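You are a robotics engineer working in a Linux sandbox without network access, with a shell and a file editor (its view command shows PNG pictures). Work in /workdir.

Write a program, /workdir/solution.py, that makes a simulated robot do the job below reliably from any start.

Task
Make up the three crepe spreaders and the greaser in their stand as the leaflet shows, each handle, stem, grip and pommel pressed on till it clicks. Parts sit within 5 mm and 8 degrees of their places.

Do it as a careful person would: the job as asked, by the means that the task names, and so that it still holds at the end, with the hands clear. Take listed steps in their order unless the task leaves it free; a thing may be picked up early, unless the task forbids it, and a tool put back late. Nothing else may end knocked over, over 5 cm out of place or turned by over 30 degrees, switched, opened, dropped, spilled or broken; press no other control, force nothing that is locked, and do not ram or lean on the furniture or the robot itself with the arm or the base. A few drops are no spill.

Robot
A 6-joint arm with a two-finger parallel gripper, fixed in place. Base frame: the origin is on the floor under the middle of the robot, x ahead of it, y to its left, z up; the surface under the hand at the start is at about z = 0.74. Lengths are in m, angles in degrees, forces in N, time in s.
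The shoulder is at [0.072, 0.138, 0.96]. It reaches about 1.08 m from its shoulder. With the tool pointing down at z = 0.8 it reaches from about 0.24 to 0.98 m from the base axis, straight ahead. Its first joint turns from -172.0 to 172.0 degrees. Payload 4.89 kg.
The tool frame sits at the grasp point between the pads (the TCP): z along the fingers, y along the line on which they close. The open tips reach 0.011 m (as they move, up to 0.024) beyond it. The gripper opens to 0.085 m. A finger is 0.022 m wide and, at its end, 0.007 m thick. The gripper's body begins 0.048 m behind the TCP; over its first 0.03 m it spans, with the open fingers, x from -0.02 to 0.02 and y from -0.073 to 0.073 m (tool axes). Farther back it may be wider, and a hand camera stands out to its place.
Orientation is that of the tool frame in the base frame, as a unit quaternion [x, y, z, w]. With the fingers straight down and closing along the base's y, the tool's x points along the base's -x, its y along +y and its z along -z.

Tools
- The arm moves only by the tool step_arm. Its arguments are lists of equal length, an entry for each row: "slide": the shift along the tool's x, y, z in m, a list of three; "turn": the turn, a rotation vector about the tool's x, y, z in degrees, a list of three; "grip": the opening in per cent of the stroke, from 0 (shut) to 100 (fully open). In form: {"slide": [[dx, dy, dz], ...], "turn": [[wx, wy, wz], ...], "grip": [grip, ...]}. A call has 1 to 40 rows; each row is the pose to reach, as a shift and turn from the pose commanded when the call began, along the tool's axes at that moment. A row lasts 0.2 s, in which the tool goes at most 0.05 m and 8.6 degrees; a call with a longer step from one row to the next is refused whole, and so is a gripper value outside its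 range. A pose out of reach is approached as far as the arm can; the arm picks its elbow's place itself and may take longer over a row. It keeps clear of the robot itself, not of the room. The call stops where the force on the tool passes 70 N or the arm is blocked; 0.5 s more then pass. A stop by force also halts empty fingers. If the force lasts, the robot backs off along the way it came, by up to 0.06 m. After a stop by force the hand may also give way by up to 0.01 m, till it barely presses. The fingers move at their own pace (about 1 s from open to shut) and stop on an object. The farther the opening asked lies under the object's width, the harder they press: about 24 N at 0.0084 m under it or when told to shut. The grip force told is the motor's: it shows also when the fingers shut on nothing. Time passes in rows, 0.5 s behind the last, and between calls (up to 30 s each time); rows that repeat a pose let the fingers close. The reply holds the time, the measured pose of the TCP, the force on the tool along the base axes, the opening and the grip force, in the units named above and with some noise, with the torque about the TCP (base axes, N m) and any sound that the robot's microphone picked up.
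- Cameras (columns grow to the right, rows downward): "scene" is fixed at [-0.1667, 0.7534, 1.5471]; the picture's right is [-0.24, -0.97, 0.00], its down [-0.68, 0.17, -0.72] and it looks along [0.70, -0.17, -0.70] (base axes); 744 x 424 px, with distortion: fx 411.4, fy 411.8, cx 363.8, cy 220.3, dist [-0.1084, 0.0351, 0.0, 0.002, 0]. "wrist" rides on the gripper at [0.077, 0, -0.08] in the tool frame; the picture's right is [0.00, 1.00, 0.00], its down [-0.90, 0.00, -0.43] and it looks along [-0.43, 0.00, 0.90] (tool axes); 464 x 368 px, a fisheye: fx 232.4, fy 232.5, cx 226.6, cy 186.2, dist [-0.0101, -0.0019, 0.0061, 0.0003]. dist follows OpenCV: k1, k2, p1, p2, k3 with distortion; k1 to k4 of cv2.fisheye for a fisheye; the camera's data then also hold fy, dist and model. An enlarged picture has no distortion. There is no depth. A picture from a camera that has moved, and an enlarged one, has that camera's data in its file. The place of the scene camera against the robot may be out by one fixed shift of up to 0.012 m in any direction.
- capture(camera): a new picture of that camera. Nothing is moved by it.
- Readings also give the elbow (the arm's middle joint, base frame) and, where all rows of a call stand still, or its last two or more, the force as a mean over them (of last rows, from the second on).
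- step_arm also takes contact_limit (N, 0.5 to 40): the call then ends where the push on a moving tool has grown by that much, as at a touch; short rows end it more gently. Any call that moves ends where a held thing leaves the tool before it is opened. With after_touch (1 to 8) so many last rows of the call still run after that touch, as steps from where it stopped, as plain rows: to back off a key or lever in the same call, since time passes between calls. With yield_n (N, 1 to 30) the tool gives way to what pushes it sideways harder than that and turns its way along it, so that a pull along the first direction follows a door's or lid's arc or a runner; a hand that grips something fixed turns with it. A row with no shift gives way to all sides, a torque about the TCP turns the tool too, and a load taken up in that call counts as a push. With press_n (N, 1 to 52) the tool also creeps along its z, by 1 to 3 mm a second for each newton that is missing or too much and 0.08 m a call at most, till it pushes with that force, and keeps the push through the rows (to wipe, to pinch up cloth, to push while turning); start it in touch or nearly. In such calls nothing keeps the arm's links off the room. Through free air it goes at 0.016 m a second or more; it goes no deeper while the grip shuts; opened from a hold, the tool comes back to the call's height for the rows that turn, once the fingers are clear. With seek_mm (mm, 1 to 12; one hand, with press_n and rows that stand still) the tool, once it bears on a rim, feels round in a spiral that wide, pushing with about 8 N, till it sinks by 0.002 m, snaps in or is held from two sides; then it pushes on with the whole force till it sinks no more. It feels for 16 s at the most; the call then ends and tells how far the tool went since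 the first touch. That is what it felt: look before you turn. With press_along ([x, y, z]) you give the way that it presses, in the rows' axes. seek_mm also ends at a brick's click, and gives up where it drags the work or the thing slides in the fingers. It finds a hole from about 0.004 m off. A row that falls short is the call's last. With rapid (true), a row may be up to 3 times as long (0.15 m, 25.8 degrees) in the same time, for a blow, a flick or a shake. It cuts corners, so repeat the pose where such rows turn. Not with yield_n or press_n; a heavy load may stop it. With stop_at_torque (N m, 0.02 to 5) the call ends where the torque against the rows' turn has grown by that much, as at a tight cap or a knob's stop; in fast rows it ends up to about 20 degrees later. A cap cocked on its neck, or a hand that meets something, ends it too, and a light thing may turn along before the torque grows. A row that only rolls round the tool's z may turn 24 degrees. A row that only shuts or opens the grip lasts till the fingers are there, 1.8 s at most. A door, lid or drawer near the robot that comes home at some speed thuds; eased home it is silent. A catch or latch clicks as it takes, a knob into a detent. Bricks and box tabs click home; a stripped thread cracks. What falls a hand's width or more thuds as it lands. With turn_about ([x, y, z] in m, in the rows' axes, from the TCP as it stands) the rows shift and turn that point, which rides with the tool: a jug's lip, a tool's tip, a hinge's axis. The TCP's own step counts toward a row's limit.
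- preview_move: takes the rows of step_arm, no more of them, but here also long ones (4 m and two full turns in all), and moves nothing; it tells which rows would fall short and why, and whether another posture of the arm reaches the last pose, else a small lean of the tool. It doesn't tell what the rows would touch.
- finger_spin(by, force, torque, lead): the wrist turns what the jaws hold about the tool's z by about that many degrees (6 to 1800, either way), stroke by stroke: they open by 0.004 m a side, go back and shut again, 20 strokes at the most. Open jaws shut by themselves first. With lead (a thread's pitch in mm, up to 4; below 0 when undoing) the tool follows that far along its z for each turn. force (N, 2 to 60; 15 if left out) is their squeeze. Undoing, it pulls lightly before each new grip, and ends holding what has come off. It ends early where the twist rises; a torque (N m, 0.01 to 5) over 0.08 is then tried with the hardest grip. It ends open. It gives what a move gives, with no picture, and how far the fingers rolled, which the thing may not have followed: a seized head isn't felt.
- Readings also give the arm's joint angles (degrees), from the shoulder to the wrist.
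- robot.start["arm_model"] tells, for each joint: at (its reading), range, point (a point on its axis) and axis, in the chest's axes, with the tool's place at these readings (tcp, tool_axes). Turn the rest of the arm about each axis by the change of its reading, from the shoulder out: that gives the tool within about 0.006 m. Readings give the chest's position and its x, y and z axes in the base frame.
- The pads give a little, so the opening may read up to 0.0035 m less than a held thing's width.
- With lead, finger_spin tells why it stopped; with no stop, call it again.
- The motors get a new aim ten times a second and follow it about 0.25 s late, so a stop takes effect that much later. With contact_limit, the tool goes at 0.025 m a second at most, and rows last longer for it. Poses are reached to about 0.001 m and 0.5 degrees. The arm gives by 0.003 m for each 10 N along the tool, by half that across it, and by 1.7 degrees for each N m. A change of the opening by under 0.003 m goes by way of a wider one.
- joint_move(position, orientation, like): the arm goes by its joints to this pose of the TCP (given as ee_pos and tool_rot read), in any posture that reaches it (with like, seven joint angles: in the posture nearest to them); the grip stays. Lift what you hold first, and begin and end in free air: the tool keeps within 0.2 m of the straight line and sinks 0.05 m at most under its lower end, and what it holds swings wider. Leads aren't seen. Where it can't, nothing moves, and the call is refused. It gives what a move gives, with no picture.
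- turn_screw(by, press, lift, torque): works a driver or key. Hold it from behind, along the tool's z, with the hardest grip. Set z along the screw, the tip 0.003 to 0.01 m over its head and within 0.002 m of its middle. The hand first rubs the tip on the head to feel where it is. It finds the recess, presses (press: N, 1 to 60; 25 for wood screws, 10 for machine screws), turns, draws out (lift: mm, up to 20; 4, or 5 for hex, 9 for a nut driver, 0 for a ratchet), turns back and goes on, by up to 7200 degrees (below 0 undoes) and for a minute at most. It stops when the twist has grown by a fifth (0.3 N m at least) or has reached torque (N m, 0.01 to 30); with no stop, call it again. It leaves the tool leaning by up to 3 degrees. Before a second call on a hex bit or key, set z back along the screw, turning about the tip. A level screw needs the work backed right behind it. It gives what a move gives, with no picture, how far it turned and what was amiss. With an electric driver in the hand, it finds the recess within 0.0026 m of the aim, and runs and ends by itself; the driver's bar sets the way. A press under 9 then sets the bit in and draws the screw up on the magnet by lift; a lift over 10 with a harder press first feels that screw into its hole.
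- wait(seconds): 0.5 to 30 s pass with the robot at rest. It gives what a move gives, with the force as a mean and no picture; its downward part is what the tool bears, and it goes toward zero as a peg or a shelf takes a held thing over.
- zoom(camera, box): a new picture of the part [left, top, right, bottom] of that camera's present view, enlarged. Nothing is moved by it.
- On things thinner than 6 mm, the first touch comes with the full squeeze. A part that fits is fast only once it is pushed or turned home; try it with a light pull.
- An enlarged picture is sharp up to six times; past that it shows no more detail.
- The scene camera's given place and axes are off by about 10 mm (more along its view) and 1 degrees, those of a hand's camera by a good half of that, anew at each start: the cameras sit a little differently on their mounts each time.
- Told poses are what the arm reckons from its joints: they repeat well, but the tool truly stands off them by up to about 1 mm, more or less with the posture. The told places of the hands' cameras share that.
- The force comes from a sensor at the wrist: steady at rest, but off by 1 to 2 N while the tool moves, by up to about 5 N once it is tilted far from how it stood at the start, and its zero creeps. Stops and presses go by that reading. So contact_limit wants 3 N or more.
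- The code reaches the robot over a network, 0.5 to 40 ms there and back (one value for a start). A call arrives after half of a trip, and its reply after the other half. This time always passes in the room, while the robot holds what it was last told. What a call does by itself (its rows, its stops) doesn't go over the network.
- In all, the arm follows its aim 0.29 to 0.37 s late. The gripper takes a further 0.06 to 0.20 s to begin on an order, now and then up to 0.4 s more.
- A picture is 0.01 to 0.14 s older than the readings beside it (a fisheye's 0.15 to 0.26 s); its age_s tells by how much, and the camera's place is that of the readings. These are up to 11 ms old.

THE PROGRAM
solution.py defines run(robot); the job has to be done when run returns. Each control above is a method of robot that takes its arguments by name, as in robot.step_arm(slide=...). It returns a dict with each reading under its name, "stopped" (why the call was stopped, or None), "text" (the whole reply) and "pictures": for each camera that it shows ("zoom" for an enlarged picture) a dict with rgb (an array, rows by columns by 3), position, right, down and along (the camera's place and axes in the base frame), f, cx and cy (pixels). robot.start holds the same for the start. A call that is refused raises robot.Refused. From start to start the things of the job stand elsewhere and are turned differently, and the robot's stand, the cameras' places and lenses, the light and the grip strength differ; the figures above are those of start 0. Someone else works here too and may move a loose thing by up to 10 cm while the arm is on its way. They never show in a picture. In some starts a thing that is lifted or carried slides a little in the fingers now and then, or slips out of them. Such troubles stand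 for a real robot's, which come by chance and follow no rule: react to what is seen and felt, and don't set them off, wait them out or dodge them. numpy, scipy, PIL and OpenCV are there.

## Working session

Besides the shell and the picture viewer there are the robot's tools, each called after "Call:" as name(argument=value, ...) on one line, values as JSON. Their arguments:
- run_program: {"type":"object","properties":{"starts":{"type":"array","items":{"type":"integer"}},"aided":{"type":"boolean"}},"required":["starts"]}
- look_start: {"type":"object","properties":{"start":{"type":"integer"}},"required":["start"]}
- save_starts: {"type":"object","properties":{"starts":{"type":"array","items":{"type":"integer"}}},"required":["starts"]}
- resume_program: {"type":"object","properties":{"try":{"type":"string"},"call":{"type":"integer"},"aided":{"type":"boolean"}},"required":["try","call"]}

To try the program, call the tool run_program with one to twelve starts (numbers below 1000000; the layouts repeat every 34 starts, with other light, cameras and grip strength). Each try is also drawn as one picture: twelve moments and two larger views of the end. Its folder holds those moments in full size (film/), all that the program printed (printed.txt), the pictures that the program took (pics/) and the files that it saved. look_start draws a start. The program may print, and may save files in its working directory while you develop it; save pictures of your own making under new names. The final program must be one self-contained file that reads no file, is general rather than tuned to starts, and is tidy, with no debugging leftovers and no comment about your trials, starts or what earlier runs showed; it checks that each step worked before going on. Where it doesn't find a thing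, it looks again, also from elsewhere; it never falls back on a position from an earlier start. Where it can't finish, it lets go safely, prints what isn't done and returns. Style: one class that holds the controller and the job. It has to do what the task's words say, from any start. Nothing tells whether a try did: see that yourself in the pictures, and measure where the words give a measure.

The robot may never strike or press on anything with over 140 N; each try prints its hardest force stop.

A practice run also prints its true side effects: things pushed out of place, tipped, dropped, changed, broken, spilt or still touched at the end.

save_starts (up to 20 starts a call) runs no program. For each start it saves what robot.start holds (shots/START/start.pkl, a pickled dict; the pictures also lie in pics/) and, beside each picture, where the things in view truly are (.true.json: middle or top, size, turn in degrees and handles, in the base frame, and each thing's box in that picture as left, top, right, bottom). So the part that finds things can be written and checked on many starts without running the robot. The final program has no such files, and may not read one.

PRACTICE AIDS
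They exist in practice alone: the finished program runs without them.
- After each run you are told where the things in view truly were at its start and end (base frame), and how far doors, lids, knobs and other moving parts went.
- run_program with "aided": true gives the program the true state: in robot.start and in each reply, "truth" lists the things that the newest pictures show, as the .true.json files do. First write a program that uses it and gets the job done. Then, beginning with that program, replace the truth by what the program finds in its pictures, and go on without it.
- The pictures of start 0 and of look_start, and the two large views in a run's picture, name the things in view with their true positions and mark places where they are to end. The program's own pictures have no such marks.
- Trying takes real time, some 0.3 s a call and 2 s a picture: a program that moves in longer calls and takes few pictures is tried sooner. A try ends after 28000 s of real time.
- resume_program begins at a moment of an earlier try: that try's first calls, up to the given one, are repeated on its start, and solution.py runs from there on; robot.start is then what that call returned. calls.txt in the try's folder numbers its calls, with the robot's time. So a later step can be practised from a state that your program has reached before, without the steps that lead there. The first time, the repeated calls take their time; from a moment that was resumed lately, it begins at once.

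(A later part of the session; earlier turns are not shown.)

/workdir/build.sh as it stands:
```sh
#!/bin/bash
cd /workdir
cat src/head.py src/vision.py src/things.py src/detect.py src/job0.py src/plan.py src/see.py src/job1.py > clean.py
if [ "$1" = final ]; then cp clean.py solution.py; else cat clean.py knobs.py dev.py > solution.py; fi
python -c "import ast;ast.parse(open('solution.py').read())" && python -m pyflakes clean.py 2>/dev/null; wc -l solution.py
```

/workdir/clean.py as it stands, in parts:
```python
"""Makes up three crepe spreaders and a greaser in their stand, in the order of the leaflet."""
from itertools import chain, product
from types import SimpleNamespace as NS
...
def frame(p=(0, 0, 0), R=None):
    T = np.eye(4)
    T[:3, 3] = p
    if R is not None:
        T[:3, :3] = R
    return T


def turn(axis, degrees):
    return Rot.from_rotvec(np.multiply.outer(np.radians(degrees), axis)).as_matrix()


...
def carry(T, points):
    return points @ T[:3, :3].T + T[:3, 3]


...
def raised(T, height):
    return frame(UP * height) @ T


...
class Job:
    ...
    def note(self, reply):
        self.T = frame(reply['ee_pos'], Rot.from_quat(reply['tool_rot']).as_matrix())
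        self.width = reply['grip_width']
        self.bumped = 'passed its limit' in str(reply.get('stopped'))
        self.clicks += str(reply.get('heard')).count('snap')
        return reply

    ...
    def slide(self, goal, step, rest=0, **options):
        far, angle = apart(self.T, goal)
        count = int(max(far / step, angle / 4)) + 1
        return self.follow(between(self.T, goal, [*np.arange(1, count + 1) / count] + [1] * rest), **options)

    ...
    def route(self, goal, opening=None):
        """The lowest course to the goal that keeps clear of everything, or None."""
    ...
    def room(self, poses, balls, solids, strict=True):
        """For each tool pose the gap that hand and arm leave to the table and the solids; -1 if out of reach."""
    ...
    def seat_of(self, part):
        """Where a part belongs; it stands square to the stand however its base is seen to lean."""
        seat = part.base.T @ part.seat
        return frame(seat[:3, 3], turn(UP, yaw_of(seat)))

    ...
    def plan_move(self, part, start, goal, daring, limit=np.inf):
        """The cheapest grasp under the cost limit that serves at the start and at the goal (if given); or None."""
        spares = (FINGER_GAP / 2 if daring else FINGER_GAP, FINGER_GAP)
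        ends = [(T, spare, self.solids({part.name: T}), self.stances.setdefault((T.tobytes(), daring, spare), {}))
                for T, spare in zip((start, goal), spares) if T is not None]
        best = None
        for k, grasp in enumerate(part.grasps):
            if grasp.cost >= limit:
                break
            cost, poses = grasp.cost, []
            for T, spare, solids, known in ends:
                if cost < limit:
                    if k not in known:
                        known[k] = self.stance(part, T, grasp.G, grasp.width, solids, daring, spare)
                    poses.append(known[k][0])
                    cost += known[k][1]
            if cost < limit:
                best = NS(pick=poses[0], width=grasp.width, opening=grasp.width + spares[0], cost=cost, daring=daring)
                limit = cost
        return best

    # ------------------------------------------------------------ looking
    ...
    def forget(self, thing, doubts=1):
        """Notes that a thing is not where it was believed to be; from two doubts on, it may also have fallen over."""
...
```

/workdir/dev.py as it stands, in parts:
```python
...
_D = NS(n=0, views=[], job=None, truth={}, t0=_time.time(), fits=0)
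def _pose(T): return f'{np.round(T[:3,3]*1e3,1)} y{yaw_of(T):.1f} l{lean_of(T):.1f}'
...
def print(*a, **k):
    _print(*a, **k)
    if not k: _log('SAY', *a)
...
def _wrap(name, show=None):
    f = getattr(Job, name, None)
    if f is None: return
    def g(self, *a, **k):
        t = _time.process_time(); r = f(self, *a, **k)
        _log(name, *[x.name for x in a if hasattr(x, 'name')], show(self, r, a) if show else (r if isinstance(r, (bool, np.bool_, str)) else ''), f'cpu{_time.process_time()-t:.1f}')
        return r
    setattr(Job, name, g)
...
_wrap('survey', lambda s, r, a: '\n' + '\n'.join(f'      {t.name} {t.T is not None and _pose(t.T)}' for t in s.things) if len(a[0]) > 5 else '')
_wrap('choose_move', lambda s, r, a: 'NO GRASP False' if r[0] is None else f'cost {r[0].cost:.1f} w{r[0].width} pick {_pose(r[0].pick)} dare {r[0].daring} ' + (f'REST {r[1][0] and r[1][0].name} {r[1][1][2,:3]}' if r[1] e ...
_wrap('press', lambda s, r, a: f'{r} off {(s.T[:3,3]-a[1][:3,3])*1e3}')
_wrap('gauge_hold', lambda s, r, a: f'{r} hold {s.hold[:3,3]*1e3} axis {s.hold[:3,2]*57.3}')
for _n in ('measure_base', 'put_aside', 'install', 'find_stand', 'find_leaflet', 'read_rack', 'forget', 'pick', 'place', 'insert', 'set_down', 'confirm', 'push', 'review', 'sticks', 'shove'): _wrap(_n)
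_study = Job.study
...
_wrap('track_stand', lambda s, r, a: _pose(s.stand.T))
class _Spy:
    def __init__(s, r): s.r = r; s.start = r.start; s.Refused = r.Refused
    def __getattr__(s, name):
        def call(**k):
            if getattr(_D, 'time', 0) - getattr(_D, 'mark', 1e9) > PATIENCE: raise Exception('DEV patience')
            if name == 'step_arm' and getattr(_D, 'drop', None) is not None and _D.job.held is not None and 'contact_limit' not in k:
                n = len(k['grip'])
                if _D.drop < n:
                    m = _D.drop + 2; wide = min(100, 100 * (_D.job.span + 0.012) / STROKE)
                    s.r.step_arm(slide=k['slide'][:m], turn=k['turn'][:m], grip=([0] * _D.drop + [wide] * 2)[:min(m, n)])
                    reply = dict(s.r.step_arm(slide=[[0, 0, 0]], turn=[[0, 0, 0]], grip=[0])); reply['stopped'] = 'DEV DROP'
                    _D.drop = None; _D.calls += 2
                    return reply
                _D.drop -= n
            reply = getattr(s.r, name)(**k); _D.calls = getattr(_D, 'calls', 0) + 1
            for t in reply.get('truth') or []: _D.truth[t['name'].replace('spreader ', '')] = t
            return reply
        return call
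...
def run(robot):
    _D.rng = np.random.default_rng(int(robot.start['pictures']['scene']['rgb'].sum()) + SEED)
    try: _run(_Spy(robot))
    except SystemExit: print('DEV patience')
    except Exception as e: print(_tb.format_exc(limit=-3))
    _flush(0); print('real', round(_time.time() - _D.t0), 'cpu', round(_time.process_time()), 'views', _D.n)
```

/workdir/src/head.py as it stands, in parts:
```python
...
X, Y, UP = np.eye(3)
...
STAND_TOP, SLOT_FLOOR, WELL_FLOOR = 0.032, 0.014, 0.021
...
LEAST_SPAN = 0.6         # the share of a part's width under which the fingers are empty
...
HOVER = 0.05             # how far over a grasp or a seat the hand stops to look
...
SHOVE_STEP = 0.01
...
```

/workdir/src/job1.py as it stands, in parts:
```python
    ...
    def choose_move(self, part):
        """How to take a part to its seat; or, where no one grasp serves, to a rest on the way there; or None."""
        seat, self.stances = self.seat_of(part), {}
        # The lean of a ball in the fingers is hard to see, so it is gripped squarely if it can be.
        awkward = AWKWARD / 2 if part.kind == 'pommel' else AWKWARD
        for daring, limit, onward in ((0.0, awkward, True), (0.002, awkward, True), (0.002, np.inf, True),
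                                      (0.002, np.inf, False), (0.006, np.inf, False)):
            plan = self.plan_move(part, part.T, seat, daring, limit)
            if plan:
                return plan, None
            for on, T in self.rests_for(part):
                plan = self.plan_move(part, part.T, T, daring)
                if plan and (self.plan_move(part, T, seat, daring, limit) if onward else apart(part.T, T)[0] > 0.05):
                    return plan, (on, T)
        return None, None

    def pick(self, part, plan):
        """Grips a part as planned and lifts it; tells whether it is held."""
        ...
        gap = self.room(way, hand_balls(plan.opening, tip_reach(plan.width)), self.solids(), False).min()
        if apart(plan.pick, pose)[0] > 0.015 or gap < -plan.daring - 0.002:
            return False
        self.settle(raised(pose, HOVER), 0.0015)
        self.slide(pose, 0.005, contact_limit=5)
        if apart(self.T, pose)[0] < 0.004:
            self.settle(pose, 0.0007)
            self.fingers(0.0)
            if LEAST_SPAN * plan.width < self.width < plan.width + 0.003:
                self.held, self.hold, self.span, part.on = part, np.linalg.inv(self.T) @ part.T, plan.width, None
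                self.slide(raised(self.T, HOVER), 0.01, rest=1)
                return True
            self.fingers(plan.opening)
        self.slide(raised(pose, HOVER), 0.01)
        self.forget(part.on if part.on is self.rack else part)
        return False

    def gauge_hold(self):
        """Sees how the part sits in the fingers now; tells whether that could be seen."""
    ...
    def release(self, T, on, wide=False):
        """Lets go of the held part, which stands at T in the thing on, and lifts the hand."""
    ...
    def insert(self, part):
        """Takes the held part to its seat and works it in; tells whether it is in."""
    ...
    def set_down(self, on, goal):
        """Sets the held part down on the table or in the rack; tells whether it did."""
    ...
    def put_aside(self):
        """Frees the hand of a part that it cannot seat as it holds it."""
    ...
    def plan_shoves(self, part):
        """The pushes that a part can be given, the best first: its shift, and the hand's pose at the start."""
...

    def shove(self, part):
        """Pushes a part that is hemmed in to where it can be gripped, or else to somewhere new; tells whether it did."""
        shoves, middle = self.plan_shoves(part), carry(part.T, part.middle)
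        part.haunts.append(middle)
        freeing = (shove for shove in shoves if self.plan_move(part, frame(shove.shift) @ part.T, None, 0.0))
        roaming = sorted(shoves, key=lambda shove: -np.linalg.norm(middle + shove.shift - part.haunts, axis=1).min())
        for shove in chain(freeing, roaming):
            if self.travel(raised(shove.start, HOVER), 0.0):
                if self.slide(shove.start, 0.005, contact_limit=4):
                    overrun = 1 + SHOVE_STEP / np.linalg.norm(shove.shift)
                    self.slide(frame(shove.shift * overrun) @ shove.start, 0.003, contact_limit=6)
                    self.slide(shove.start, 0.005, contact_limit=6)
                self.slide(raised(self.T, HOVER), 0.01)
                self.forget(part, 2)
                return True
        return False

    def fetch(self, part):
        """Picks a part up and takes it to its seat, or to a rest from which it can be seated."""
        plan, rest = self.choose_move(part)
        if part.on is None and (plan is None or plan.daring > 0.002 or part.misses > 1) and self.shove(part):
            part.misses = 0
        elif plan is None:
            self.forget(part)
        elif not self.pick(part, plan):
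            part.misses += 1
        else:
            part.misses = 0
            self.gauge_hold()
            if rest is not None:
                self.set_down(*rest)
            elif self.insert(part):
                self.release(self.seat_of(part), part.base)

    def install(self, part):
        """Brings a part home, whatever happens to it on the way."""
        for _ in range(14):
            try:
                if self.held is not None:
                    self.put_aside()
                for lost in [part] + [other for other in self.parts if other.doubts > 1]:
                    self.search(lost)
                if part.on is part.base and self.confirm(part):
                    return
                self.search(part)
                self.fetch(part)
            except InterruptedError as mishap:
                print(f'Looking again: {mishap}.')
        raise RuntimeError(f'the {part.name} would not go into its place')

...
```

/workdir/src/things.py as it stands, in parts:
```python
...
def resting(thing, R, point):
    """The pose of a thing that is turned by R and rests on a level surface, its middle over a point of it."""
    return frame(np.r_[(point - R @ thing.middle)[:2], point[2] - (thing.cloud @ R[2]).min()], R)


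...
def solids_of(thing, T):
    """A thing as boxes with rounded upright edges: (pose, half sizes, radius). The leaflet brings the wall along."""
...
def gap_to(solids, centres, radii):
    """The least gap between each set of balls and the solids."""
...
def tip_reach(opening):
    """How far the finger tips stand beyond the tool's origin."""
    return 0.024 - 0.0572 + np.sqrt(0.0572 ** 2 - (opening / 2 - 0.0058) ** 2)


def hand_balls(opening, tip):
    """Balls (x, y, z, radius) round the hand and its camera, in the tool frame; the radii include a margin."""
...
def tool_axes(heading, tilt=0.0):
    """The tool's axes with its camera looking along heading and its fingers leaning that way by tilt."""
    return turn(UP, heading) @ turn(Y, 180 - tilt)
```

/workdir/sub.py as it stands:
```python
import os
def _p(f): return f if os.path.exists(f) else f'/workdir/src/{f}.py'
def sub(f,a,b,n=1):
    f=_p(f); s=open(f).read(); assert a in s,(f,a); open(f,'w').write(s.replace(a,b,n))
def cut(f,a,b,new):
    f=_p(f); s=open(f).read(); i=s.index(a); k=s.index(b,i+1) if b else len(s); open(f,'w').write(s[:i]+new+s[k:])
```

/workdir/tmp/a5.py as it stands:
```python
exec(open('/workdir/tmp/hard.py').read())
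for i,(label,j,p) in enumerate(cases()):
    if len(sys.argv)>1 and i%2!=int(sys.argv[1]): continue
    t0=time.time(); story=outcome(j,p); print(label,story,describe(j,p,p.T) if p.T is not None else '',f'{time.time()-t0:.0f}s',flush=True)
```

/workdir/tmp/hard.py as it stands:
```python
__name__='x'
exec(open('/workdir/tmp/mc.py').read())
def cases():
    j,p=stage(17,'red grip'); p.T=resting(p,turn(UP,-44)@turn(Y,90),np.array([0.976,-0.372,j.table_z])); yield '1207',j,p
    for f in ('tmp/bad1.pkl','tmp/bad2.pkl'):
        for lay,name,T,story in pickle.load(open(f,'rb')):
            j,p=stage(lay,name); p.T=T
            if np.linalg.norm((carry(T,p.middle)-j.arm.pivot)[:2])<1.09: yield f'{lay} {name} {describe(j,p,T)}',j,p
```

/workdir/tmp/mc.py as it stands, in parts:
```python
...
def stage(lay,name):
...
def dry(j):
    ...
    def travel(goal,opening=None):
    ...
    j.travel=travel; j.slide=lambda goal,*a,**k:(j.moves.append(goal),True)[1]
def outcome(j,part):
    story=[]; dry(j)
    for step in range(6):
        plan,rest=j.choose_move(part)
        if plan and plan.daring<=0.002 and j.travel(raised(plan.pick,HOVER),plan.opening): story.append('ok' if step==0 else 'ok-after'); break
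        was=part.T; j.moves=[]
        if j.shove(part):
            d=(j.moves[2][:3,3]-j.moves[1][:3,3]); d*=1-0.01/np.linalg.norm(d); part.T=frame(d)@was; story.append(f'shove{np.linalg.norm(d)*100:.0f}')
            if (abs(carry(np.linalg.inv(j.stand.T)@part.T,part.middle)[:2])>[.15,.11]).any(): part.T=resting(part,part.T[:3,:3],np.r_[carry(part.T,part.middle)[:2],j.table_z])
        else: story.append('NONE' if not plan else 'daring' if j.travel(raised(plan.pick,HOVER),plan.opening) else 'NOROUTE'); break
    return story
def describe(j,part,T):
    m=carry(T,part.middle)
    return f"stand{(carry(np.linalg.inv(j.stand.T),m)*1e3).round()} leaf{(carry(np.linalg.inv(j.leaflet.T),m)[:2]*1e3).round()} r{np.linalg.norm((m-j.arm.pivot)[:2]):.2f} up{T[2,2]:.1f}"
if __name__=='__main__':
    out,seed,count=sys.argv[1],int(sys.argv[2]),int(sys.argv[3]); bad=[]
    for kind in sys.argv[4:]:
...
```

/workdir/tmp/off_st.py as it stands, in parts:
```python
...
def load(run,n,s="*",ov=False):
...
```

```bash
cd /workdir && python - <<'E'
exec(open('sub.py').read())
sub('job1','''        for daring, limit, onward in ((0.0, awkward, True), (0.002, awkward, True), (0.002, np.inf, True),
                                      (0.002, np.inf, False), (0.006, np.inf, False)):''','''        for daring, limit, onward in ((0.0, awkward, True), (0.002, awkward, True), (0.002, np.inf, True),
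                                      (0.002, np.inf, False)):''')
sub('job1','''            if LEAST_SPAN * plan.width < self.width < plan.width + 0.003:
                self.held, self.hold, self.span, part.on = part, np.linalg.inv(self.T) @ part.T, plan.width, None
''','''            if LEAST_SPAN * plan.width < self.width < plan.widest:
                self.held, self.hold, part.on = part, np.linalg.inv(self.T) @ part.T, None
                self.span = plan.width if self.width < plan.width + 0.003 else self.width
''')
sub('plan','''                best = NS(pick=poses[0], width=grasp.width, opening=grasp.width + spares[0], cost=cost, daring=daring)
                limit = cost
        return best
''','''                best = NS(pick=poses[0], width=grasp.width, widest=grasp.width + 0.003, opening=grasp.width + spares[0],
                          cost=cost, daring=daring)
                limit = cost
        return best

    def makeshifts(self, part):
        """Grasps by any piece and from any side, even askew, that serve only to move a part; the best first."""
        axis, middle, solids = X if part.kind == 'bar' else UP, carry(part.T, part.middle), self.solids()
        attitudes = np.stack([frame(R=tool_axes(heading, tilt) @ turn(X, slant)) for heading, tilt, slant in
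                              product(range(0, 360, 12), range(-60, 61, 10), range(-24, 25, 12))])
        if np.ptp(part.cloud) > 0.06:
            attitudes = attitudes[abs(attitudes[:, :3, 1] @ part.T[:3, :3] @ axis) < 0.12]
        plans = []
        for body, spare, bite in product(part.bodies, (0.008, 0.018, 0.028), (0.008, 0.003)):
            low, high = body.cloud.min(0), body.cloud.max(0)
            width, length = high[1] - low[1], (high - low) @ axis
            balls, count = hand_balls(width + spare, tip_reach(width)), max(1, int(length / 0.018))
            for along in ((np.arange(count) + 0.5) / count - 0.5) * length:
                point = carry(part.T, (low + high) / 2 + axis * along)
                poses = frame(point) @ attitudes @ frame([0, 0, bite - tip_reach(width)])
                gaps = np.full(len(poses), 0.004)
                for rise in np.linspace(0, HOVER, 4):
                    if len(poses):
                        gaps = np.minimum(gaps, self.room(raised(poses, rise), balls, solids))
                        poses, gaps = poses[gaps > -0.005], gaps[gaps > -0.005]
                costs = (2 * abs(poses[:, 2, 1]) + poses[:, 2, 2] - 1000 * gaps - 400 * bite + 30 * spare
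                         + 30 * np.linalg.norm(point - middle))
                plans += [NS(pick=poses[k], width=width, widest=width + spare - 0.003, opening=width + spare,
                             cost=costs[k], daring=max(0, -gaps[k])) for k in np.argsort(costs)[:3]]
        return sorted(plans, key=lambda plan: plan.cost)
''')
cut('job1',"    def shove(self, part):","    def install(self, part):",'''    def shove(self, part):
        """Pushes a part that is hemmed in to where it can be gripped, or else to somewhere new; tells whether it did."""
        shoves, middle = [] if part.on else self.plan_shoves(part), carry(part.T, part.middle)
        freeing = (shove for shove in shoves if self.plan_move(part, frame(shove.shift) @ part.T, None, 0.0))
        roaming = sorted(shoves, key=lambda shove: -np.linalg.norm(middle + shove.shift - part.haunts, axis=1).min())
        for shove in chain(freeing, roaming):
            if self.travel(raised(shove.start, HOVER), 0.0):
                if self.slide(shove.start, 0.005, contact_limit=4):
                    overrun = 1 + SHOVE_STEP / np.linalg.norm(shove.shift)
                    self.slide(frame(shove.shift * overrun) @ shove.start, 0.003, contact_limit=6)
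                    self.slide(shove.start, 0.005, contact_limit=6)
                self.slide(raised(self.T, HOVER), 0.01)
                self.forget(part, 2)
                return True
        return False

    def snatch(self, part):
        """Takes a part that is hemmed in by whatever can be had of it, to a free spot; tells whether it tried to."""
        for plan in self.makeshifts(part)[:12]:
            if self.route(raised(plan.pick, HOVER), plan.opening) is not None:
                if self.pick(part, plan):
                    self.put_aside()
                return True
        return False

    def rescue(self, part):
        """Gets a part out of a place where it cannot be gripped properly, by pushing and by snatching in turn."""
        means = (self.snatch, self.shove) if len(part.haunts) % 2 else (self.shove, self.snatch)
        part.haunts.append(carry(part.T, part.middle))
        part.misses = 0
        if not any(method(part) for method in means):
            self.forget(part)

    def fetch(self, part):
        """Picks a part up and takes it to its seat, or to a rest from which it can be seated."""
        plan, rest = self.choose_move(part)
        if plan is None or (part.on is None and part.misses > 1):
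            self.rescue(part)
        elif not self.pick(part, plan):
            part.misses += 1
        else:
            part.misses = 0
            self.gauge_hold()
            if rest is not None:
                self.set_down(*rest)
            elif self.insert(part):
                self.release(self.seat_of(part), part.base)

''')
sub('dev.py',"'sticks', 'shove')","'sticks', 'shove', 'snatch', 'rescue')")
cut('tmp/mc.py',"def outcome","def describe",'''def outcome(j,part):
    story=[]; dry(j); got=[]
    j.pick=lambda p,plan:(got.append(plan),False)[1]
    for step in range(6):
        plan,rest=j.choose_move(part)
        if plan and j.travel(raised(plan.pick,HOVER),plan.opening): story.append('ok' if step==0 else 'ok-after'); break
        was=part.T; j.moves=[]; j.rescue(part)
        if got:
            g=got.pop(); story.append(f'snatch d{g.daring*1e3:.1f} w{g.width*1e3:.0f}/{g.opening*1e3:.0f}')
            if g.daring<0.003: story.append('ok-snatch'); break
        elif j.moves:
            d=(j.moves[2][:3,3]-j.moves[1][:3,3]); d*=1-0.01/np.linalg.norm(d); part.T=frame(d)@was; story.append(f'shove{np.linalg.norm(d)*100:.0f}')
            if (abs(carry(np.linalg.inv(j.stand.T)@part.T,part.middle)[:2])>[.15,.11]).any(): part.T=resting(part,part.T[:3,:3],np.r_[carry(part.T,part.middle)[:2],j.table_z])
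        else: story.append('NONE'); part.T=was; break
    return story
''')
sub('tmp/hard.py',"    for f in (","""    j,p=stage(24,'greaser stem'); R=turn(UP,45)@turn(Y,160); p.T=resting(p,R,np.array([0.889,0.414,j.table_z])); yield '1214',j,p
    for lay,x,y,k in ((7,51,-50,1),(11,-12,17,1),(21,-6,-26,0),(6,51,-49,1)):
        j,p=stage(lay,'black pommel'); p.T=resting(p,turn(UP,30)@p.rests[k],carry(j.stand.T,np.array([x*1e-3,y*1e-3,STAND_TOP]))); yield f'{lay} pommel {x} {y}',j,p
    for f in (""")
E
./build.sh; export OMP_NUM_THREADS=1; (timeout 560 python tmp/a5.py 0 > tmp/h0.txt 2>&1 &); timeout 560 python tmp/a5.py 1 > tmp/h1.txt 2>&1; while pgrep -f tmp/a5.py >/dev/null; do sleep 2; done; cat tmp/h0.txt tmp/h1.txt
```

```text
2197 solution.py
1207 ['shove2', 'shove2', 'NONE'] stand[-123.  132.   11.] leaf[ 223. -106.] r0.96 up0.0 13s
7 pommel 51 -50 ['ok'] stand[ 51. -50.  47.] leaf[ 262. -331.] r0.60 up0.4 1s
21 pommel -6 -26 ['shove6', 'snatch d3.1 w34/42', 'shove3', 'shove2', 'shove3', 'snatch d0.2 w34/42', 'ok-snatch'] stand[-16.  51.  48.] leaf[ 253. -190.] r0.80 up1.0 41s
4 blue grip stand[-16.  -3.  43.] leaf[ 255. -253.] r0.80 up0.0 ['shove6', 'snatch d0.6 w23/41', 'ok-snatch'] stand[-16.  57.  43.] leaf[ 251. -193.] r0.86 up0.0 9s
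3 green grip stand[ 386. -367.   11.] leaf[572. -90.] r1.08 up0.0 ['shove24', 'snatch d0.0 w23/41', 'ok-snatch'] stand[ 266. -574.   11.] leaf[ 771. -225.] r1.05 up0.0 7s
6 blue grip stand[-171.  100.   12.] leaf[ 394. -371.] r0.64 up0.0 ['shove2', 'snatch d0.0 w23/51', 'ok-snatch'] stand[-171.   80.   12.] leaf[ 394. -351.] r0.66 up0.0 10s
4 long handle stand[-28. 221.   5.] leaf[228. -30.] r1.03 up0.0 ['shove6', 'shove2', 'NONE'] stand[-105.  200.    5.] leaf[153. -57.] r1.01 up0.0 13s
1214 ['snatch d0.0 w52/70', 'ok-snatch'] stand[336.  39.  37.] leaf[ 606. -267.] r0.93 up-0.9 8s
11 pommel -12 17 ['shove6', 'snatch d0.0 w34/52', 'ok-snatch'] stand[-12.  77.  48.] leaf[ 137. -315.] r0.65 up0.4 13s
6 pommel 51 -49 ['shove6', 'snatch d0.0 w34/62', 'ok-snatch'] stand[51. 11. 48.] leaf[ 173. -277.] r0.70 up0.4 17s
0 green grip stand[-17.  40.  44.] leaf[ 213. -390.] r0.70 up0.0 ['shove9', 'snatch d2.3 w23/41', 'ok-snatch'] stand[-17. -50.  43.] leaf[ 295. -353.] r0.73 up0.0 26s
22 green grip stand[-82. -28.  44.] leaf[ 360. -189.] r0.84 up0.0 ['shove3', 'ok-after'] stand[-82. -58.  44.] leaf[ 358. -159.] r0.87 up0.0 9s
24 short handle stand[-47.  -2.  38.] leaf[ 221. -284.] r0.84 up0.0 ['shove3', 'snatch d4.0 w13/41', 'shove3', 'snatch d2.5 w13/21', 'ok-snatch'] stand[-32.  53.  38.] leaf[ 239. -229.] r0.90 up0.0 31s
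25 long bar stand[-128.    7.  122.] leaf[ 300. -184.] r0.82 up0.0 ['shove3', 'snatch d0.0 w18/36', 'ok-snatch'] stand[-155.   -6.   90.] leaf[ 291. -155.] r0.85 up0.0 38s
```

```bash
cd /workdir && cat > tmp/a7.py <<'E'
exec(open('/workdir/tmp/hard.py').read())
Rs=np.stack([tool_axes(h,t)@turn(X,s) for h in range(0,360,6) for t in range(-72,73,6) for s in range(-36,37,12)])
label,j,p=next(cases()); T0=p.T
def why(T,b):
    out=[]
    for t in j.things:
        for k,s in enumerate(solids_of(t,t.T)):
            g=j.room(T[None],b,[s])[0]
            c=carry(T,b[:,:3]); gs=gap_to([s],c[:,None],b[:,3:]); i=gs.argmin()
            if gs[i]<0.003: out.append(f'{t.name}{k}:{gs[i]*1e3:.1f}@{(b[i]*1e3).round()}')
    return out
for sh in ([0,0,0],[-.014,.014,0],[-.028,.028,0]):
    p.T=frame(sh)@T0; S=j.solids(); c=carry(p.T,p.middle); res=[]
    for w in (0.031,0.041,0.051):
        poses=np.stack([frame(c,R)@frame([0,0,0.003-tip_reach(p.width)]) for R in Rs]); b=hand_balls(w,tip_reach(p.width))
        g=j.room(poses,b,S); k=g>-0.007; poses,g=poses[k],g[k]
        if not len(g): continue
        for mode in ('up','axis'):
            gg=g.copy()
            for d in (0.017,0.033,0.05): gg=np.minimum(gg,j.room(raised(poses,d) if mode=='up' else poses@frame([0,0,-d]),b,S))
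            i=gg.argmax(); T=poses[i]
            print(sh,w,mode,f'{gg[i]*1e3:.1f} n{(gg>-0.003).sum()} tilt {np.degrees(np.arccos(-T[2,2])):.0f} to {np.degrees(np.arctan2(T[1,2],T[0,2])):.0f} slant {T[2,1]:.2f}',why(T,b))
E
OMP_NUM_THREADS=1 timeout 550 python tmp/a7.py
```

```text
[0, 0, 0] 0.031 up -3.8 n0 tilt 54 to 42 slant 0.00 ['stand0:0.3@[ -5. -49. -45.  15.]', 'red grip0:-3.8@[-5. 22. 16.  8.]']
[0, 0, 0] 0.031 axis -3.8 n0 tilt 54 to 42 slant 0.00 ['stand0:0.3@[ -5. -49. -45.  15.]', 'red grip0:-3.8@[-5. 22. 16.  8.]']
[0, 0, 0] 0.041 up -0.4 n2 tilt 48 to 42 slant 0.00 ['stand0:-0.4@[ -5. -44. -23.  14.]', 'red grip0:1.2@[-5. 27. 16.  8.]']
[0, 0, 0] 0.041 axis -0.4 n2 tilt 48 to 42 slant 0.00 ['stand0:-0.4@[ -5. -44. -23.  14.]', 'red grip0:1.2@[-5. 27. 16.  8.]']
[0, 0, 0] 0.051 up -3.9 n0 tilt 49 to 28 slant -0.14 ['stand0:-2.6@[ -5. -50. -23.  14.]', 'leaflet0:-0.5@[  9. -30.  22.   4.]']
[0, 0, 0] 0.051 axis -3.9 n0 tilt 49 to 28 slant -0.14 ['stand0:-2.6@[ -5. -50. -23.  14.]', 'leaflet0:-0.5@[  9. -30.  22.   4.]']
[-0.014, 0.014, 0] 0.031 up -4.5 n0 tilt 49 to 46 slant -0.14 ['stand0:-4.3@[ -5. -40. -23.  14.]', 'red grip0:-4.5@[-5. 22. 16.  8.]']
[-0.014, 0.014, 0] 0.031 axis -4.5 n0 tilt 49 to 46 slant -0.14 ['stand0:-4.3@[ -5. -40. -23.  14.]', 'red grip0:-4.5@[-5. 22. 16.  8.]']
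[-0.014, 0.014, 0] 0.041 up -3.6 n0 tilt 49 to 46 slant -0.14 ['stand0:-3.6@[ -5. -44. -23.  14.]', 'red grip0:0.4@[-5. 27. 16.  8.]']
[-0.014, 0.014, 0] 0.041 axis -3.6 n0 tilt 49 to 46 slant -0.14 ['stand0:-3.6@[ -5. -44. -23.  14.]', 'red grip0:0.4@[-5. 27. 16.  8.]']
[-0.014, 0.014, 0] 0.051 up -4.2 n0 tilt 43 to 48 slant 0.15 ['stand0:-1.9@[ 83.   0. -92.  29.]']
[-0.014, 0.014, 0] 0.051 axis -4.2 n0 tilt 43 to 48 slant 0.15 ['stand0:-1.9@[ 83.   0. -92.  29.]']
[-0.028, 0.028, 0] 0.051 up -7.0 n0 tilt 38 to -68 slant 0.17 ['stand0:-6.7@[-5. 32. -4.  8.]', 'leaflet0:-2.3@[  9. -30.  22.   4.]', 'short bar0:2.1@[ -7.  26. -54.  18.]', 'short handle0:-5.1@[   0.    0. -161.   48.]']
[-0.028, 0.028, 0] 0.051 axis -8.0 n0 tilt 38 to -68 slant 0.17 ['stand0:-6.7@[-5. 32. -4.  8.]', 'leaflet0:-2.3@[  9. -30.  22.   4.]', 'short bar0:2.1@[ -7.  26. -54.  18.]', 'short handle0:-5.1@[   0.    0. -161.   48.]']
```

```bash
cd /workdir && python - <<'E'
exec(open('sub.py').read())
cut('plan',"    def makeshifts(self, part):",None,'''    def way_in(self, part, point, width, opening, bite):
        """The roomiest grasp from any side at a point of a part, with the finger tips as far past it as bite."""
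        rng, balls, solids = np.random.default_rng(0), hand_balls(opening, tip_reach(width)), self.solids()
        # A small part may be taken askew, a slender one only square to its length.
        length = part.T[:3, 2 if part.round else 0] * (np.ptp(part.cloud) > 0.06)
        R = Rot.from_quat(rng.normal(size=(20000, 4))).as_matrix()
        for spread in (0.1, 0.05, 0.03, 0.0):
            R = R[(R[:, 2, 2] < -0.4) & (abs(R[:, 2, 1]) < 0.42) & (abs(R[:, :, 1] @ length) < 0.12)]
            poses = np.stack([frame(point + axes[:, 2] * (bite - tip_reach(width)), axes) for axes in R])
            gaps = np.full(len(R), 0.004)
            for rise in np.linspace(0, HOVER, 4):
                gaps = np.minimum(gaps, self.room(raised(poses, rise), balls, solids))
                costs = 2 * abs(poses[:, 2, 1]) + poses[:, 2, 2] - 1000 * gaps
                best = np.argsort(costs)[:80]
                poses, gaps, costs = poses[best], gaps[best], costs[best]
            turns = Rot.from_rotvec(np.r_[[np.zeros(3)], rng.normal(0, spread, (24, 3))]).as_matrix()
            R = (turns[:, None] @ poses[:16, :3, :3]).reshape(-1, 3, 3)
        return NS(pick=poses[0], width=width, widest=opening - 0.003, opening=opening, daring=max(0, -gaps[0]),
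                  cost=costs[0] - 400 * bite + 30 * (opening - width + np.linalg.norm(point - carry(part.T, part.middle))))

    def makeshifts(self, part):
        """Grasps by any piece of a part, which serve only to move it elsewhere; the best first."""
        axis, plans = UP if part.round else X, []
        for body, spare, bite in product(part.bodies, (0.008, 0.018, 0.028), (0.008, 0.003)):
            middle, size = (body.cloud.min(0) + body.cloud.max(0)) / 2, np.ptp(body.cloud, axis=0)
            count = max(1, int(size @ axis / 0.018))
            for share in (np.arange(count) + 0.5) / count - 0.5:
                plans.append(self.way_in(part, carry(part.T, middle + axis * size * share), size[1], size[1] + spare, bite))
        return sorted((plan for plan in plans if plan.daring < 0.005), key=lambda plan: plan.cost)

''')
cut('job1',"    def shove(self, part):","    def fetch(self, part):",'''    def shove(self, part, shoves):
        """Gives a part the first of some pushes that the hand can get to; tells whether there was one."""
        for shove in shoves:
            if self.travel(raised(shove.start, HOVER), 0.0):
                if self.slide(shove.start, 0.005, contact_limit=4):
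                    overrun = 1 + SHOVE_STEP / np.linalg.norm(shove.shift)
                    self.slide(frame(shove.shift * overrun) @ shove.start, 0.003, contact_limit=6)
                    self.slide(shove.start, 0.005, contact_limit=6)
                self.slide(raised(self.T, HOVER), 0.01)
                self.forget(part, 2)
                return True
        return False

    def snatch(self, part):
        """Takes a part to a free spot by whatever can be had of it; tells whether there was a way to try."""
        for plan in self.makeshifts(part):
            if self.route(raised(plan.pick, HOVER), plan.opening) is not None:
                if self.pick(part, plan):
                    self.put_aside()
                return True
        return False

    def rescue(self, part):
        """Frees a part that cannot be gripped properly. The means take turns at being tried first:

        a push to where it can be gripped, a makeshift grasp, and a push to where it has not yet been.
        """
        shoves, middle = [] if part.on else self.plan_shoves(part), carry(part.T, part.middle)
        turn_of, part.misses, part.haunts = len(part.haunts) % 3, 0, part.haunts + [middle]
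        freeing = (shove for shove in shoves if self.plan_move(part, frame(shove.shift) @ part.T, None, 0.0))
        roaming = sorted(shoves, key=lambda shove: -np.linalg.norm(middle + shove.shift - part.haunts, axis=1).min())
        means = [lambda: self.shove(part, freeing), lambda: self.snatch(part), lambda: self.shove(part, roaming)]
        if not any(attempt() for attempt in means[turn_of:] + means[:turn_of]):
            self.forget(part)

''')
sub('head',"from itertools import chain, product","from itertools import product")
E
./build.sh; awk 'length>120' clean.py; export OMP_NUM_THREADS=1; (timeout 560 python tmp/a5.py 0 > tmp/h0.txt 2>&1 &); timeout 560 python tmp/a5.py 1 > tmp/h1.txt 2>&1; while pgrep -f tmp/a5.py >/dev/null; do sleep 2; done; cat tmp/h0.txt tmp/h1.txt
```

```text
2203 solution.py
                  cost=costs[0] - 400 * bite + 30 * (opening - width + np.linalg.norm(point - carry(part.T, part.middle))))
                plans.append(self.way_in(part, carry(part.T, middle + axis * size * share), size[1], size[1] + spare, bite))
1207 ['snatch d0.0 w23/41', 'ok-snatch'] stand[-113.  169.   11.] leaf[231. -69.] r0.99 up0.0 7s
7 pommel 51 -50 ['ok'] stand[ 51. -50.  47.] leaf[ 262. -331.] r0.60 up0.4 1s
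21 pommel -6 -26 ['snatch d0.4 w34/52', 'ok-snatch'] stand[ -6. -26.  48.] leaf[ 273. -265.] r0.72 up1.0 16s
4 blue grip stand[-16.  -3.  43.] leaf[ 255. -253.] r0.80 up0.0 ['snatch d0.0 w23/31', 'ok-snatch'] stand[-16.  -3.  43.] leaf[ 255. -253.] r0.80 up0.0 9s
3 green grip stand[ 386. -367.   11.] leaf[572. -90.] r1.08 up0.0 ['snatch d0.0 w23/51', 'ok-snatch'] stand[ 386. -367.   11.] leaf[572. -90.] r1.08 up0.0 6s
6 blue grip stand[-171.  100.   12.] leaf[ 394. -371.] r0.64 up0.0 ['snatch d0.0 w23/51', 'ok-snatch'] stand[-171.  100.   12.] leaf[ 394. -371.] r0.64 up0.0 12s
4 long handle stand[-28. 221.   5.] leaf[228. -30.] r1.03 up0.0 ['shove6', 'shove2', 'NONE'] stand[-105.  200.    5.] leaf[153. -57.] r1.01 up0.0 22s
1214 ['snatch d0.0 w52/70', 'ok-snatch'] stand[336.  39.  37.] leaf[ 606. -267.] r0.93 up-0.9 16s
11 pommel -12 17 ['shove6', 'snatch d0.0 w34/62', 'ok-snatch'] stand[-12.  77.  48.] leaf[ 137. -315.] r0.65 up0.4 27s
6 pommel 51 -49 ['snatch d0.0 w34/52', 'ok-snatch'] stand[ 51. -49.  47.] leaf[ 175. -217.] r0.76 up0.4 19s
0 green grip stand[-17.  40.  44.] leaf[ 213. -390.] r0.70 up0.0 ['snatch d0.9 w23/41', 'ok-snatch'] stand[-17.  40.  44.] leaf[ 213. -390.] r0.70 up0.0 21s
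22 green grip stand[-82. -28.  44.] leaf[ 360. -189.] r0.84 up0.0 ['snatch d0.0 w23/51', 'ok-snatch'] stand[-82. -28.  44.] leaf[ 360. -189.] r0.84 up0.0 9s
24 short handle stand[-47.  -2.  38.] leaf[ 221. -284.] r0.84 up0.0 ['snatch d4.9 w13/31', 'snatch d4.9 w13/31', 'shove3', 'snatch d4.5 w13/41', 'snatch d4.5 w13/41', 'shove3'] stand[-32.  53.  38.] leaf[ 239. -229.] r0.90 up0.0 109s
25 long bar stand[-128.    7.  122.] leaf[ 300. -184.] r0.82 up0.0 ['shove3', 'snatch d0.0 w18/36', 'ok-snatch'] stand[-155.   -6.   90.] leaf[ 291. -155.] r0.85 up0.0 71s
```

```bash
cd /workdir && python - <<'E'
exec(open('sub.py').read())
sub('plan','''        return NS(pick=poses[0], width=width, widest=opening - 0.003, opening=opening, daring=max(0, -gaps[0]),
                  cost=costs[0] - 400 * bite + 30 * (opening - width + np.linalg.norm(point - carry(part.T, part.middle))))
''','''        lever = np.linalg.norm(point - carry(part.T, part.middle))
        return NS(pick=poses[0], width=width, widest=opening - 0.003, opening=opening, daring=max(0, -gaps[0]),
                  cost=costs[0] - 400 * bite + 30 * (opening - width + lever))
''')
sub('plan','''                plans.append(self.way_in(part, carry(part.T, middle + axis * size * share), size[1], size[1] + spare, bite))
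''','''                point = carry(part.T, middle + axis * size * share)
                plans.append(self.way_in(part, point, size[1], size[1] + spare, bite))
''')
sub('dev.py',"class _Spy:",'''_explore1 = Job.explore
def _explore2(self):
    if RESUME: return
    _explore1(self)
    if DUMP:
        _pickle.dump({k: v for k, v in vars(self).items() if k != 'robot'}, open('state.pkl', 'wb')); raise SystemExit
Job.explore = _explore2
_init = Job.__init__
def _init2(self, robot):
    if not RESUME: return _init(self, robot)
    path, lost, near = RESUME
    vars(self).update(_pickle.load(open(path, 'rb'))); self.robot = robot; self.note(robot.start); self.opening = self.width; _D.job = self
    for p in self.parts:
        if not hasattr(p, 'haunts'): p.haunts = []
    for p in self.parts:
        if p.name == lost:
            self.forget(p, 2); p.last_seen = np.array(near); break
        p.T, p.on, p.home = self.seat_of(p), p.base, True; self.clicks += p.clicks
Job.__init__ = _init2
class _Spy:''')
sub('dev.py',"int(robot.start['pictures']['scene']['rgb'].sum()) + SEED","SEED + (0 if RESUME else int(robot.start['pictures']['scene']['rgb'].sum()))")
sub('dev.py',"_wrap('choose_move'","_wrap('makeshifts', lambda s, r, a: [f'{p.cost:.1f} d{p.daring*1e3:.1f} w{p.width*1e3:.0f}/{p.opening*1e3:.0f} {_pose(p.pick)}' for p in r[:3]])\n_wrap('choose_move'")
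E
cat > knobs.py <<'E'

PATIENCE, SEED, DROP_ROWS, SKIP = 900, 3, (3, 42), ()
DROPS = dict()
FLIP = False
BUMP = 0
SHIFT = 0
DUMP = True
RESUME = None
E
./build.sh; awk 'length>120' clean.py
```

```text
2227 solution.py
```

Call:
run_program(starts=[1207,1214], aided=true)

```text
start 1207: the program ran to its end; ended at 87 s after 46 calls; force stops 0; side effects: none; picture: runs/031_start1207/film.png
truly, at the start (base frame, m): spreader stand middle [0.777, -0.333, 0.756], turned -135.0 degrees; short spreader bar middle [0.904, -0.107, 0.76], turned -137.0 degrees; medium spreader bar middle [0.853, -0.139, 0.76], turned -142.0 degrees; long spreader bar middle [0.98, -0.081, 0.76], turned 21.0 degrees; felt puck middle [0.399, -0.447, 0.754], turned -53.0 degrees; short spreader handle middle [0.541, -0.55, 0.81], turned -135.0 degrees; red grip middle [0.601, -0.762, 0.757], turned 155.0 degrees; medium spreader handle middle [0.624, -0.469, 0.822], turned -135.0 degrees; green grip middle [0.48, -0.669, 0.757], turned 114.0 degrees; long spreader handle middle [0.583, -0.509, 0.835], turned -135.0 degrees; blue grip middle [0.325, -0.586, 0.757], turned 35.0 degrees; greaser stem middle [0.497, -0.593, 0.797], turned -135.0 degrees; black pommel middle [0.459, -0.201, 0.756], turned 173.0 degrees
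truly, at the end (base frame, m): spreader stand middle [0.777, -0.333, 0.756], turned -135.0 degrees; short spreader bar middle [0.904, -0.107, 0.76], turned -137.0 degrees; medium spreader bar middle [0.853, -0.139, 0.76], turned -142.0 degrees; long spreader bar middle [0.98, -0.081, 0.76], turned 21.0 degrees; felt puck middle [0.399, -0.447, 0.754], turned -53.0 degrees; short spreader handle middle [0.541, -0.55, 0.81], turned -135.0 degrees; red grip middle [0.601, -0.762, 0.757], turned 155.0 degrees; medium spreader handle middle [0.624, -0.469, 0.822], turned -135.0 degrees; green grip middle [0.48, -0.669, 0.757], turned 114.0 degrees; long spreader handle middle [0.583, -0.509, 0.835], turned -135.0 degrees; blue grip middle [0.325, -0.586, 0.757], turned 35.0 degrees; greaser stem middle [0.497, -0.593, 0.797], turned -135.0 degrees; black pommel middle [0.459, -0.201, 0.756], turned 173.0 degrees; drilled block middle [0.56, -0.532, 0.758], turned -135.0 degrees
DEV patience
real 88 cpu 9 views 30

start 1214: the program ran to its end; ended at 79 s after 44 calls; force stops 0; side effects: none; picture: runs/031_start1214/film.png
truly, at the start (base frame, m): spreader stand middle [0.627, 0.622, 0.756], turned -45.0 degrees; short spreader bar middle [0.351, 0.705, 0.76], turned 100.0 degrees; medium spreader bar middle [0.476, 0.844, 0.76], turned 77.0 degrees; long spreader bar middle [0.289, 0.848, 0.76], turned -66.0 degrees; felt puck middle [0.494, 0.518, 0.754], turned 20.0 degrees; short spreader handle middle [0.86, 0.406, 0.81], turned -45.0 degrees; red grip middle [0.925, 0.289, 0.757], turned 162.0 degrees; medium spreader handle middle [0.778, 0.488, 0.822], turned -45.0 degrees; green grip middle [0.866, 0.584, 0.757], turned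 77.0 degrees; long spreader handle middle [0.819, 0.447, 0.835], turned -45.0 degrees; blue grip middle [0.649, 0.345, 0.757], turned 140.0 degrees; greaser stem middle [0.904, 0.362, 0.797], turned -45.0 degrees; black pommel middle [0.705, 0.365, 0.756], turned 177.0 degrees
truly, at the end (base frame, m): spreader stand middle [0.627, 0.622, 0.756], turned -45.0 degrees; short spreader bar middle [0.351, 0.705, 0.76], turned 100.0 degrees; medium spreader bar middle [0.476, 0.844, 0.76], turned 77.0 degrees; long spreader bar middle [0.289, 0.848, 0.76], turned -66.0 degrees; felt puck middle [0.494, 0.518, 0.754], turned 20.0 degrees; short spreader handle middle [0.86, 0.406, 0.81], turned -45.0 degrees; red grip middle [0.925, 0.289, 0.757], turned 162.0 degrees; medium spreader handle middle [0.778, 0.488, 0.822], turned -45.0 degrees; green grip middle [0.866, 0.584, 0.757], turned 77.0 degrees; long spreader handle middle [0.819, 0.447, 0.835], turned -45.0 degrees; blue grip middle [0.649, 0.345, 0.757], turned 140.0 degrees; greaser stem middle [0.904, 0.362, 0.797], turned -45.0 degrees; black pommel middle [0.705, 0.365, 0.756], turned 177.0 degrees; drilled block middle [0.841, 0.424, 0.758], turned -45.0 degrees
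DEV patience
real 82 cpu 9 views 28
```

```bash
cd /workdir && ls -la runs/031_start1207/state.pkl && sed -i "s/^DUMP.*/DUMP = False/; s#^RESUME.*#RESUME = ('/workdir/runs/031_start1207/state.pkl', 'red grip', [0.85, -0.45, 0.9])#" knobs.py && ./build.sh
```

```text
-rw-r--r-- 1 agent agent 33198490 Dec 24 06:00 runs/031_start1207/state.pkl
2227 solution.py
```

Call:
resume_program(try="030_start1207", call=254, aided=true)

```text
start 1207: the program ran to its end; ended at 827 s after 155 calls; force stops 0; side effects: none; picture: runs/032_start1207/film.png
truly, at the start (base frame, m): spreader stand middle [0.777, -0.333, 0.756], turned -135.0 degrees; short spreader bar middle [0.904, -0.107, 0.76], turned -137.0 degrees; medium spreader bar middle [0.853, -0.139, 0.76], turned -142.0 degrees; long spreader bar middle [0.98, -0.081, 0.76], turned 21.0 degrees; felt puck middle [0.399, -0.447, 0.754], turned -53.0 degrees; short spreader handle middle [0.541, -0.55, 0.81], turned -135.0 degrees; red grip middle [0.601, -0.762, 0.757], turned 155.0 degrees; medium spreader handle middle [0.624, -0.469, 0.822], turned -135.0 degrees; green grip middle [0.48, -0.669, 0.757], turned 114.0 degrees; long spreader handle middle [0.583, -0.509, 0.835], turned -135.0 degrees; blue grip middle [0.325, -0.586, 0.757], turned 35.0 degrees; greaser stem middle [0.497, -0.593, 0.797], turned -135.0 degrees; black pommel middle [0.459, -0.201, 0.756], turned 173.0 degrees
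truly, at the end (base frame, m): spreader stand middle [0.777, -0.333, 0.756], turned -135.0 degrees; short spreader bar middle [0.86, -0.257, 0.774], turned -135.0 degrees; medium spreader bar middle [0.813, -0.305, 0.774], turned -135.0 degrees; long spreader bar middle [0.766, -0.352, 0.774], turned 45.0 degrees; felt puck middle [0.713, -0.406, 0.775], turned 8.0 degrees; short spreader handle middle [0.86, -0.257, 0.842], turned -82.0 degrees; red grip middle [0.86, -0.257, 0.895], turned 87.0 degrees; medium spreader handle middle [0.813, -0.305, 0.855], turned -87.0 degrees; green grip middle [0.813, -0.306, 0.92], turned -111.0 degrees; long spreader handle middle [0.766, -0.352, 0.867], turned -119.0 degrees; blue grip middle [0.766, -0.352, 0.945], turned 73.0 degrees; greaser stem middle [0.713, -0.406, 0.81], turned -75.0 degrees; black pommel middle [0.713, -0.406, 0.848], turned 128.0 degrees
The spreaders and the greaser are made up.
real 834 cpu 32 views 48
```

```bash
cd /workdir && ls && cat build.sh && cat knobs.py && wc -l src/*.py && cp -r src src_v25 && ls runs | tail -30
```

```text
__pycache__
base.py
build.sh
clean.py
dev.py
ev.sh
knobs.py
lg.sh
mont.py
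pics
runs
shots
solution.py
src
src_v13
src_v14
src_v16
src_v17
src_v19
src_v20
src_v21
src_v22
src_v23
src_v24
start0
sub.py
tmp
#!/bin/bash
cd /workdir
cat src/head.py src/vision.py src/things.py src/detect.py src/job0.py src/plan.py src/see.py src/job1.py > clean.py
if [ "$1" = final ]; then cp clean.py solution.py; else cat clean.py knobs.py dev.py > solution.py; fi
python -c "import ast;ast.parse(open('solution.py').read())" && python -m pyflakes clean.py 2>/dev/null; wc -l solution.py

PATIENCE, SEED, DROP_ROWS, SKIP = 900, 3, (3, 42), ()
DROPS = dict()
FLIP = False
BUMP = 0
SHIFT = 0
DUMP = False
RESUME = ('/workdir/runs/031_start1207/state.pkl', 'red grip', [0.85, -0.45, 0.9])
   207 src/detect.py
    60 src/head.py
   198 src/job0.py
   456 src/job1.py
   145 src/plan.py
   487 src/see.py
   208 src/things.py
   271 src/vision.py
  2032 total
027_start59
027_start60
028_start116
028_start117
028_start118
028_start119
028_start20
028_start59
029_start27
029_start28
029_start29
029_start30
029_start31
029_start32
029_start33
030_start1205
030_start1206
030_start1207
030_start1208
030_start1209
030_start1210
030_start1211
030_start1212
030_start1213
030_start1214
030_start1215
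030_start1216
031_start1207
031_start1214
032_start1207
```

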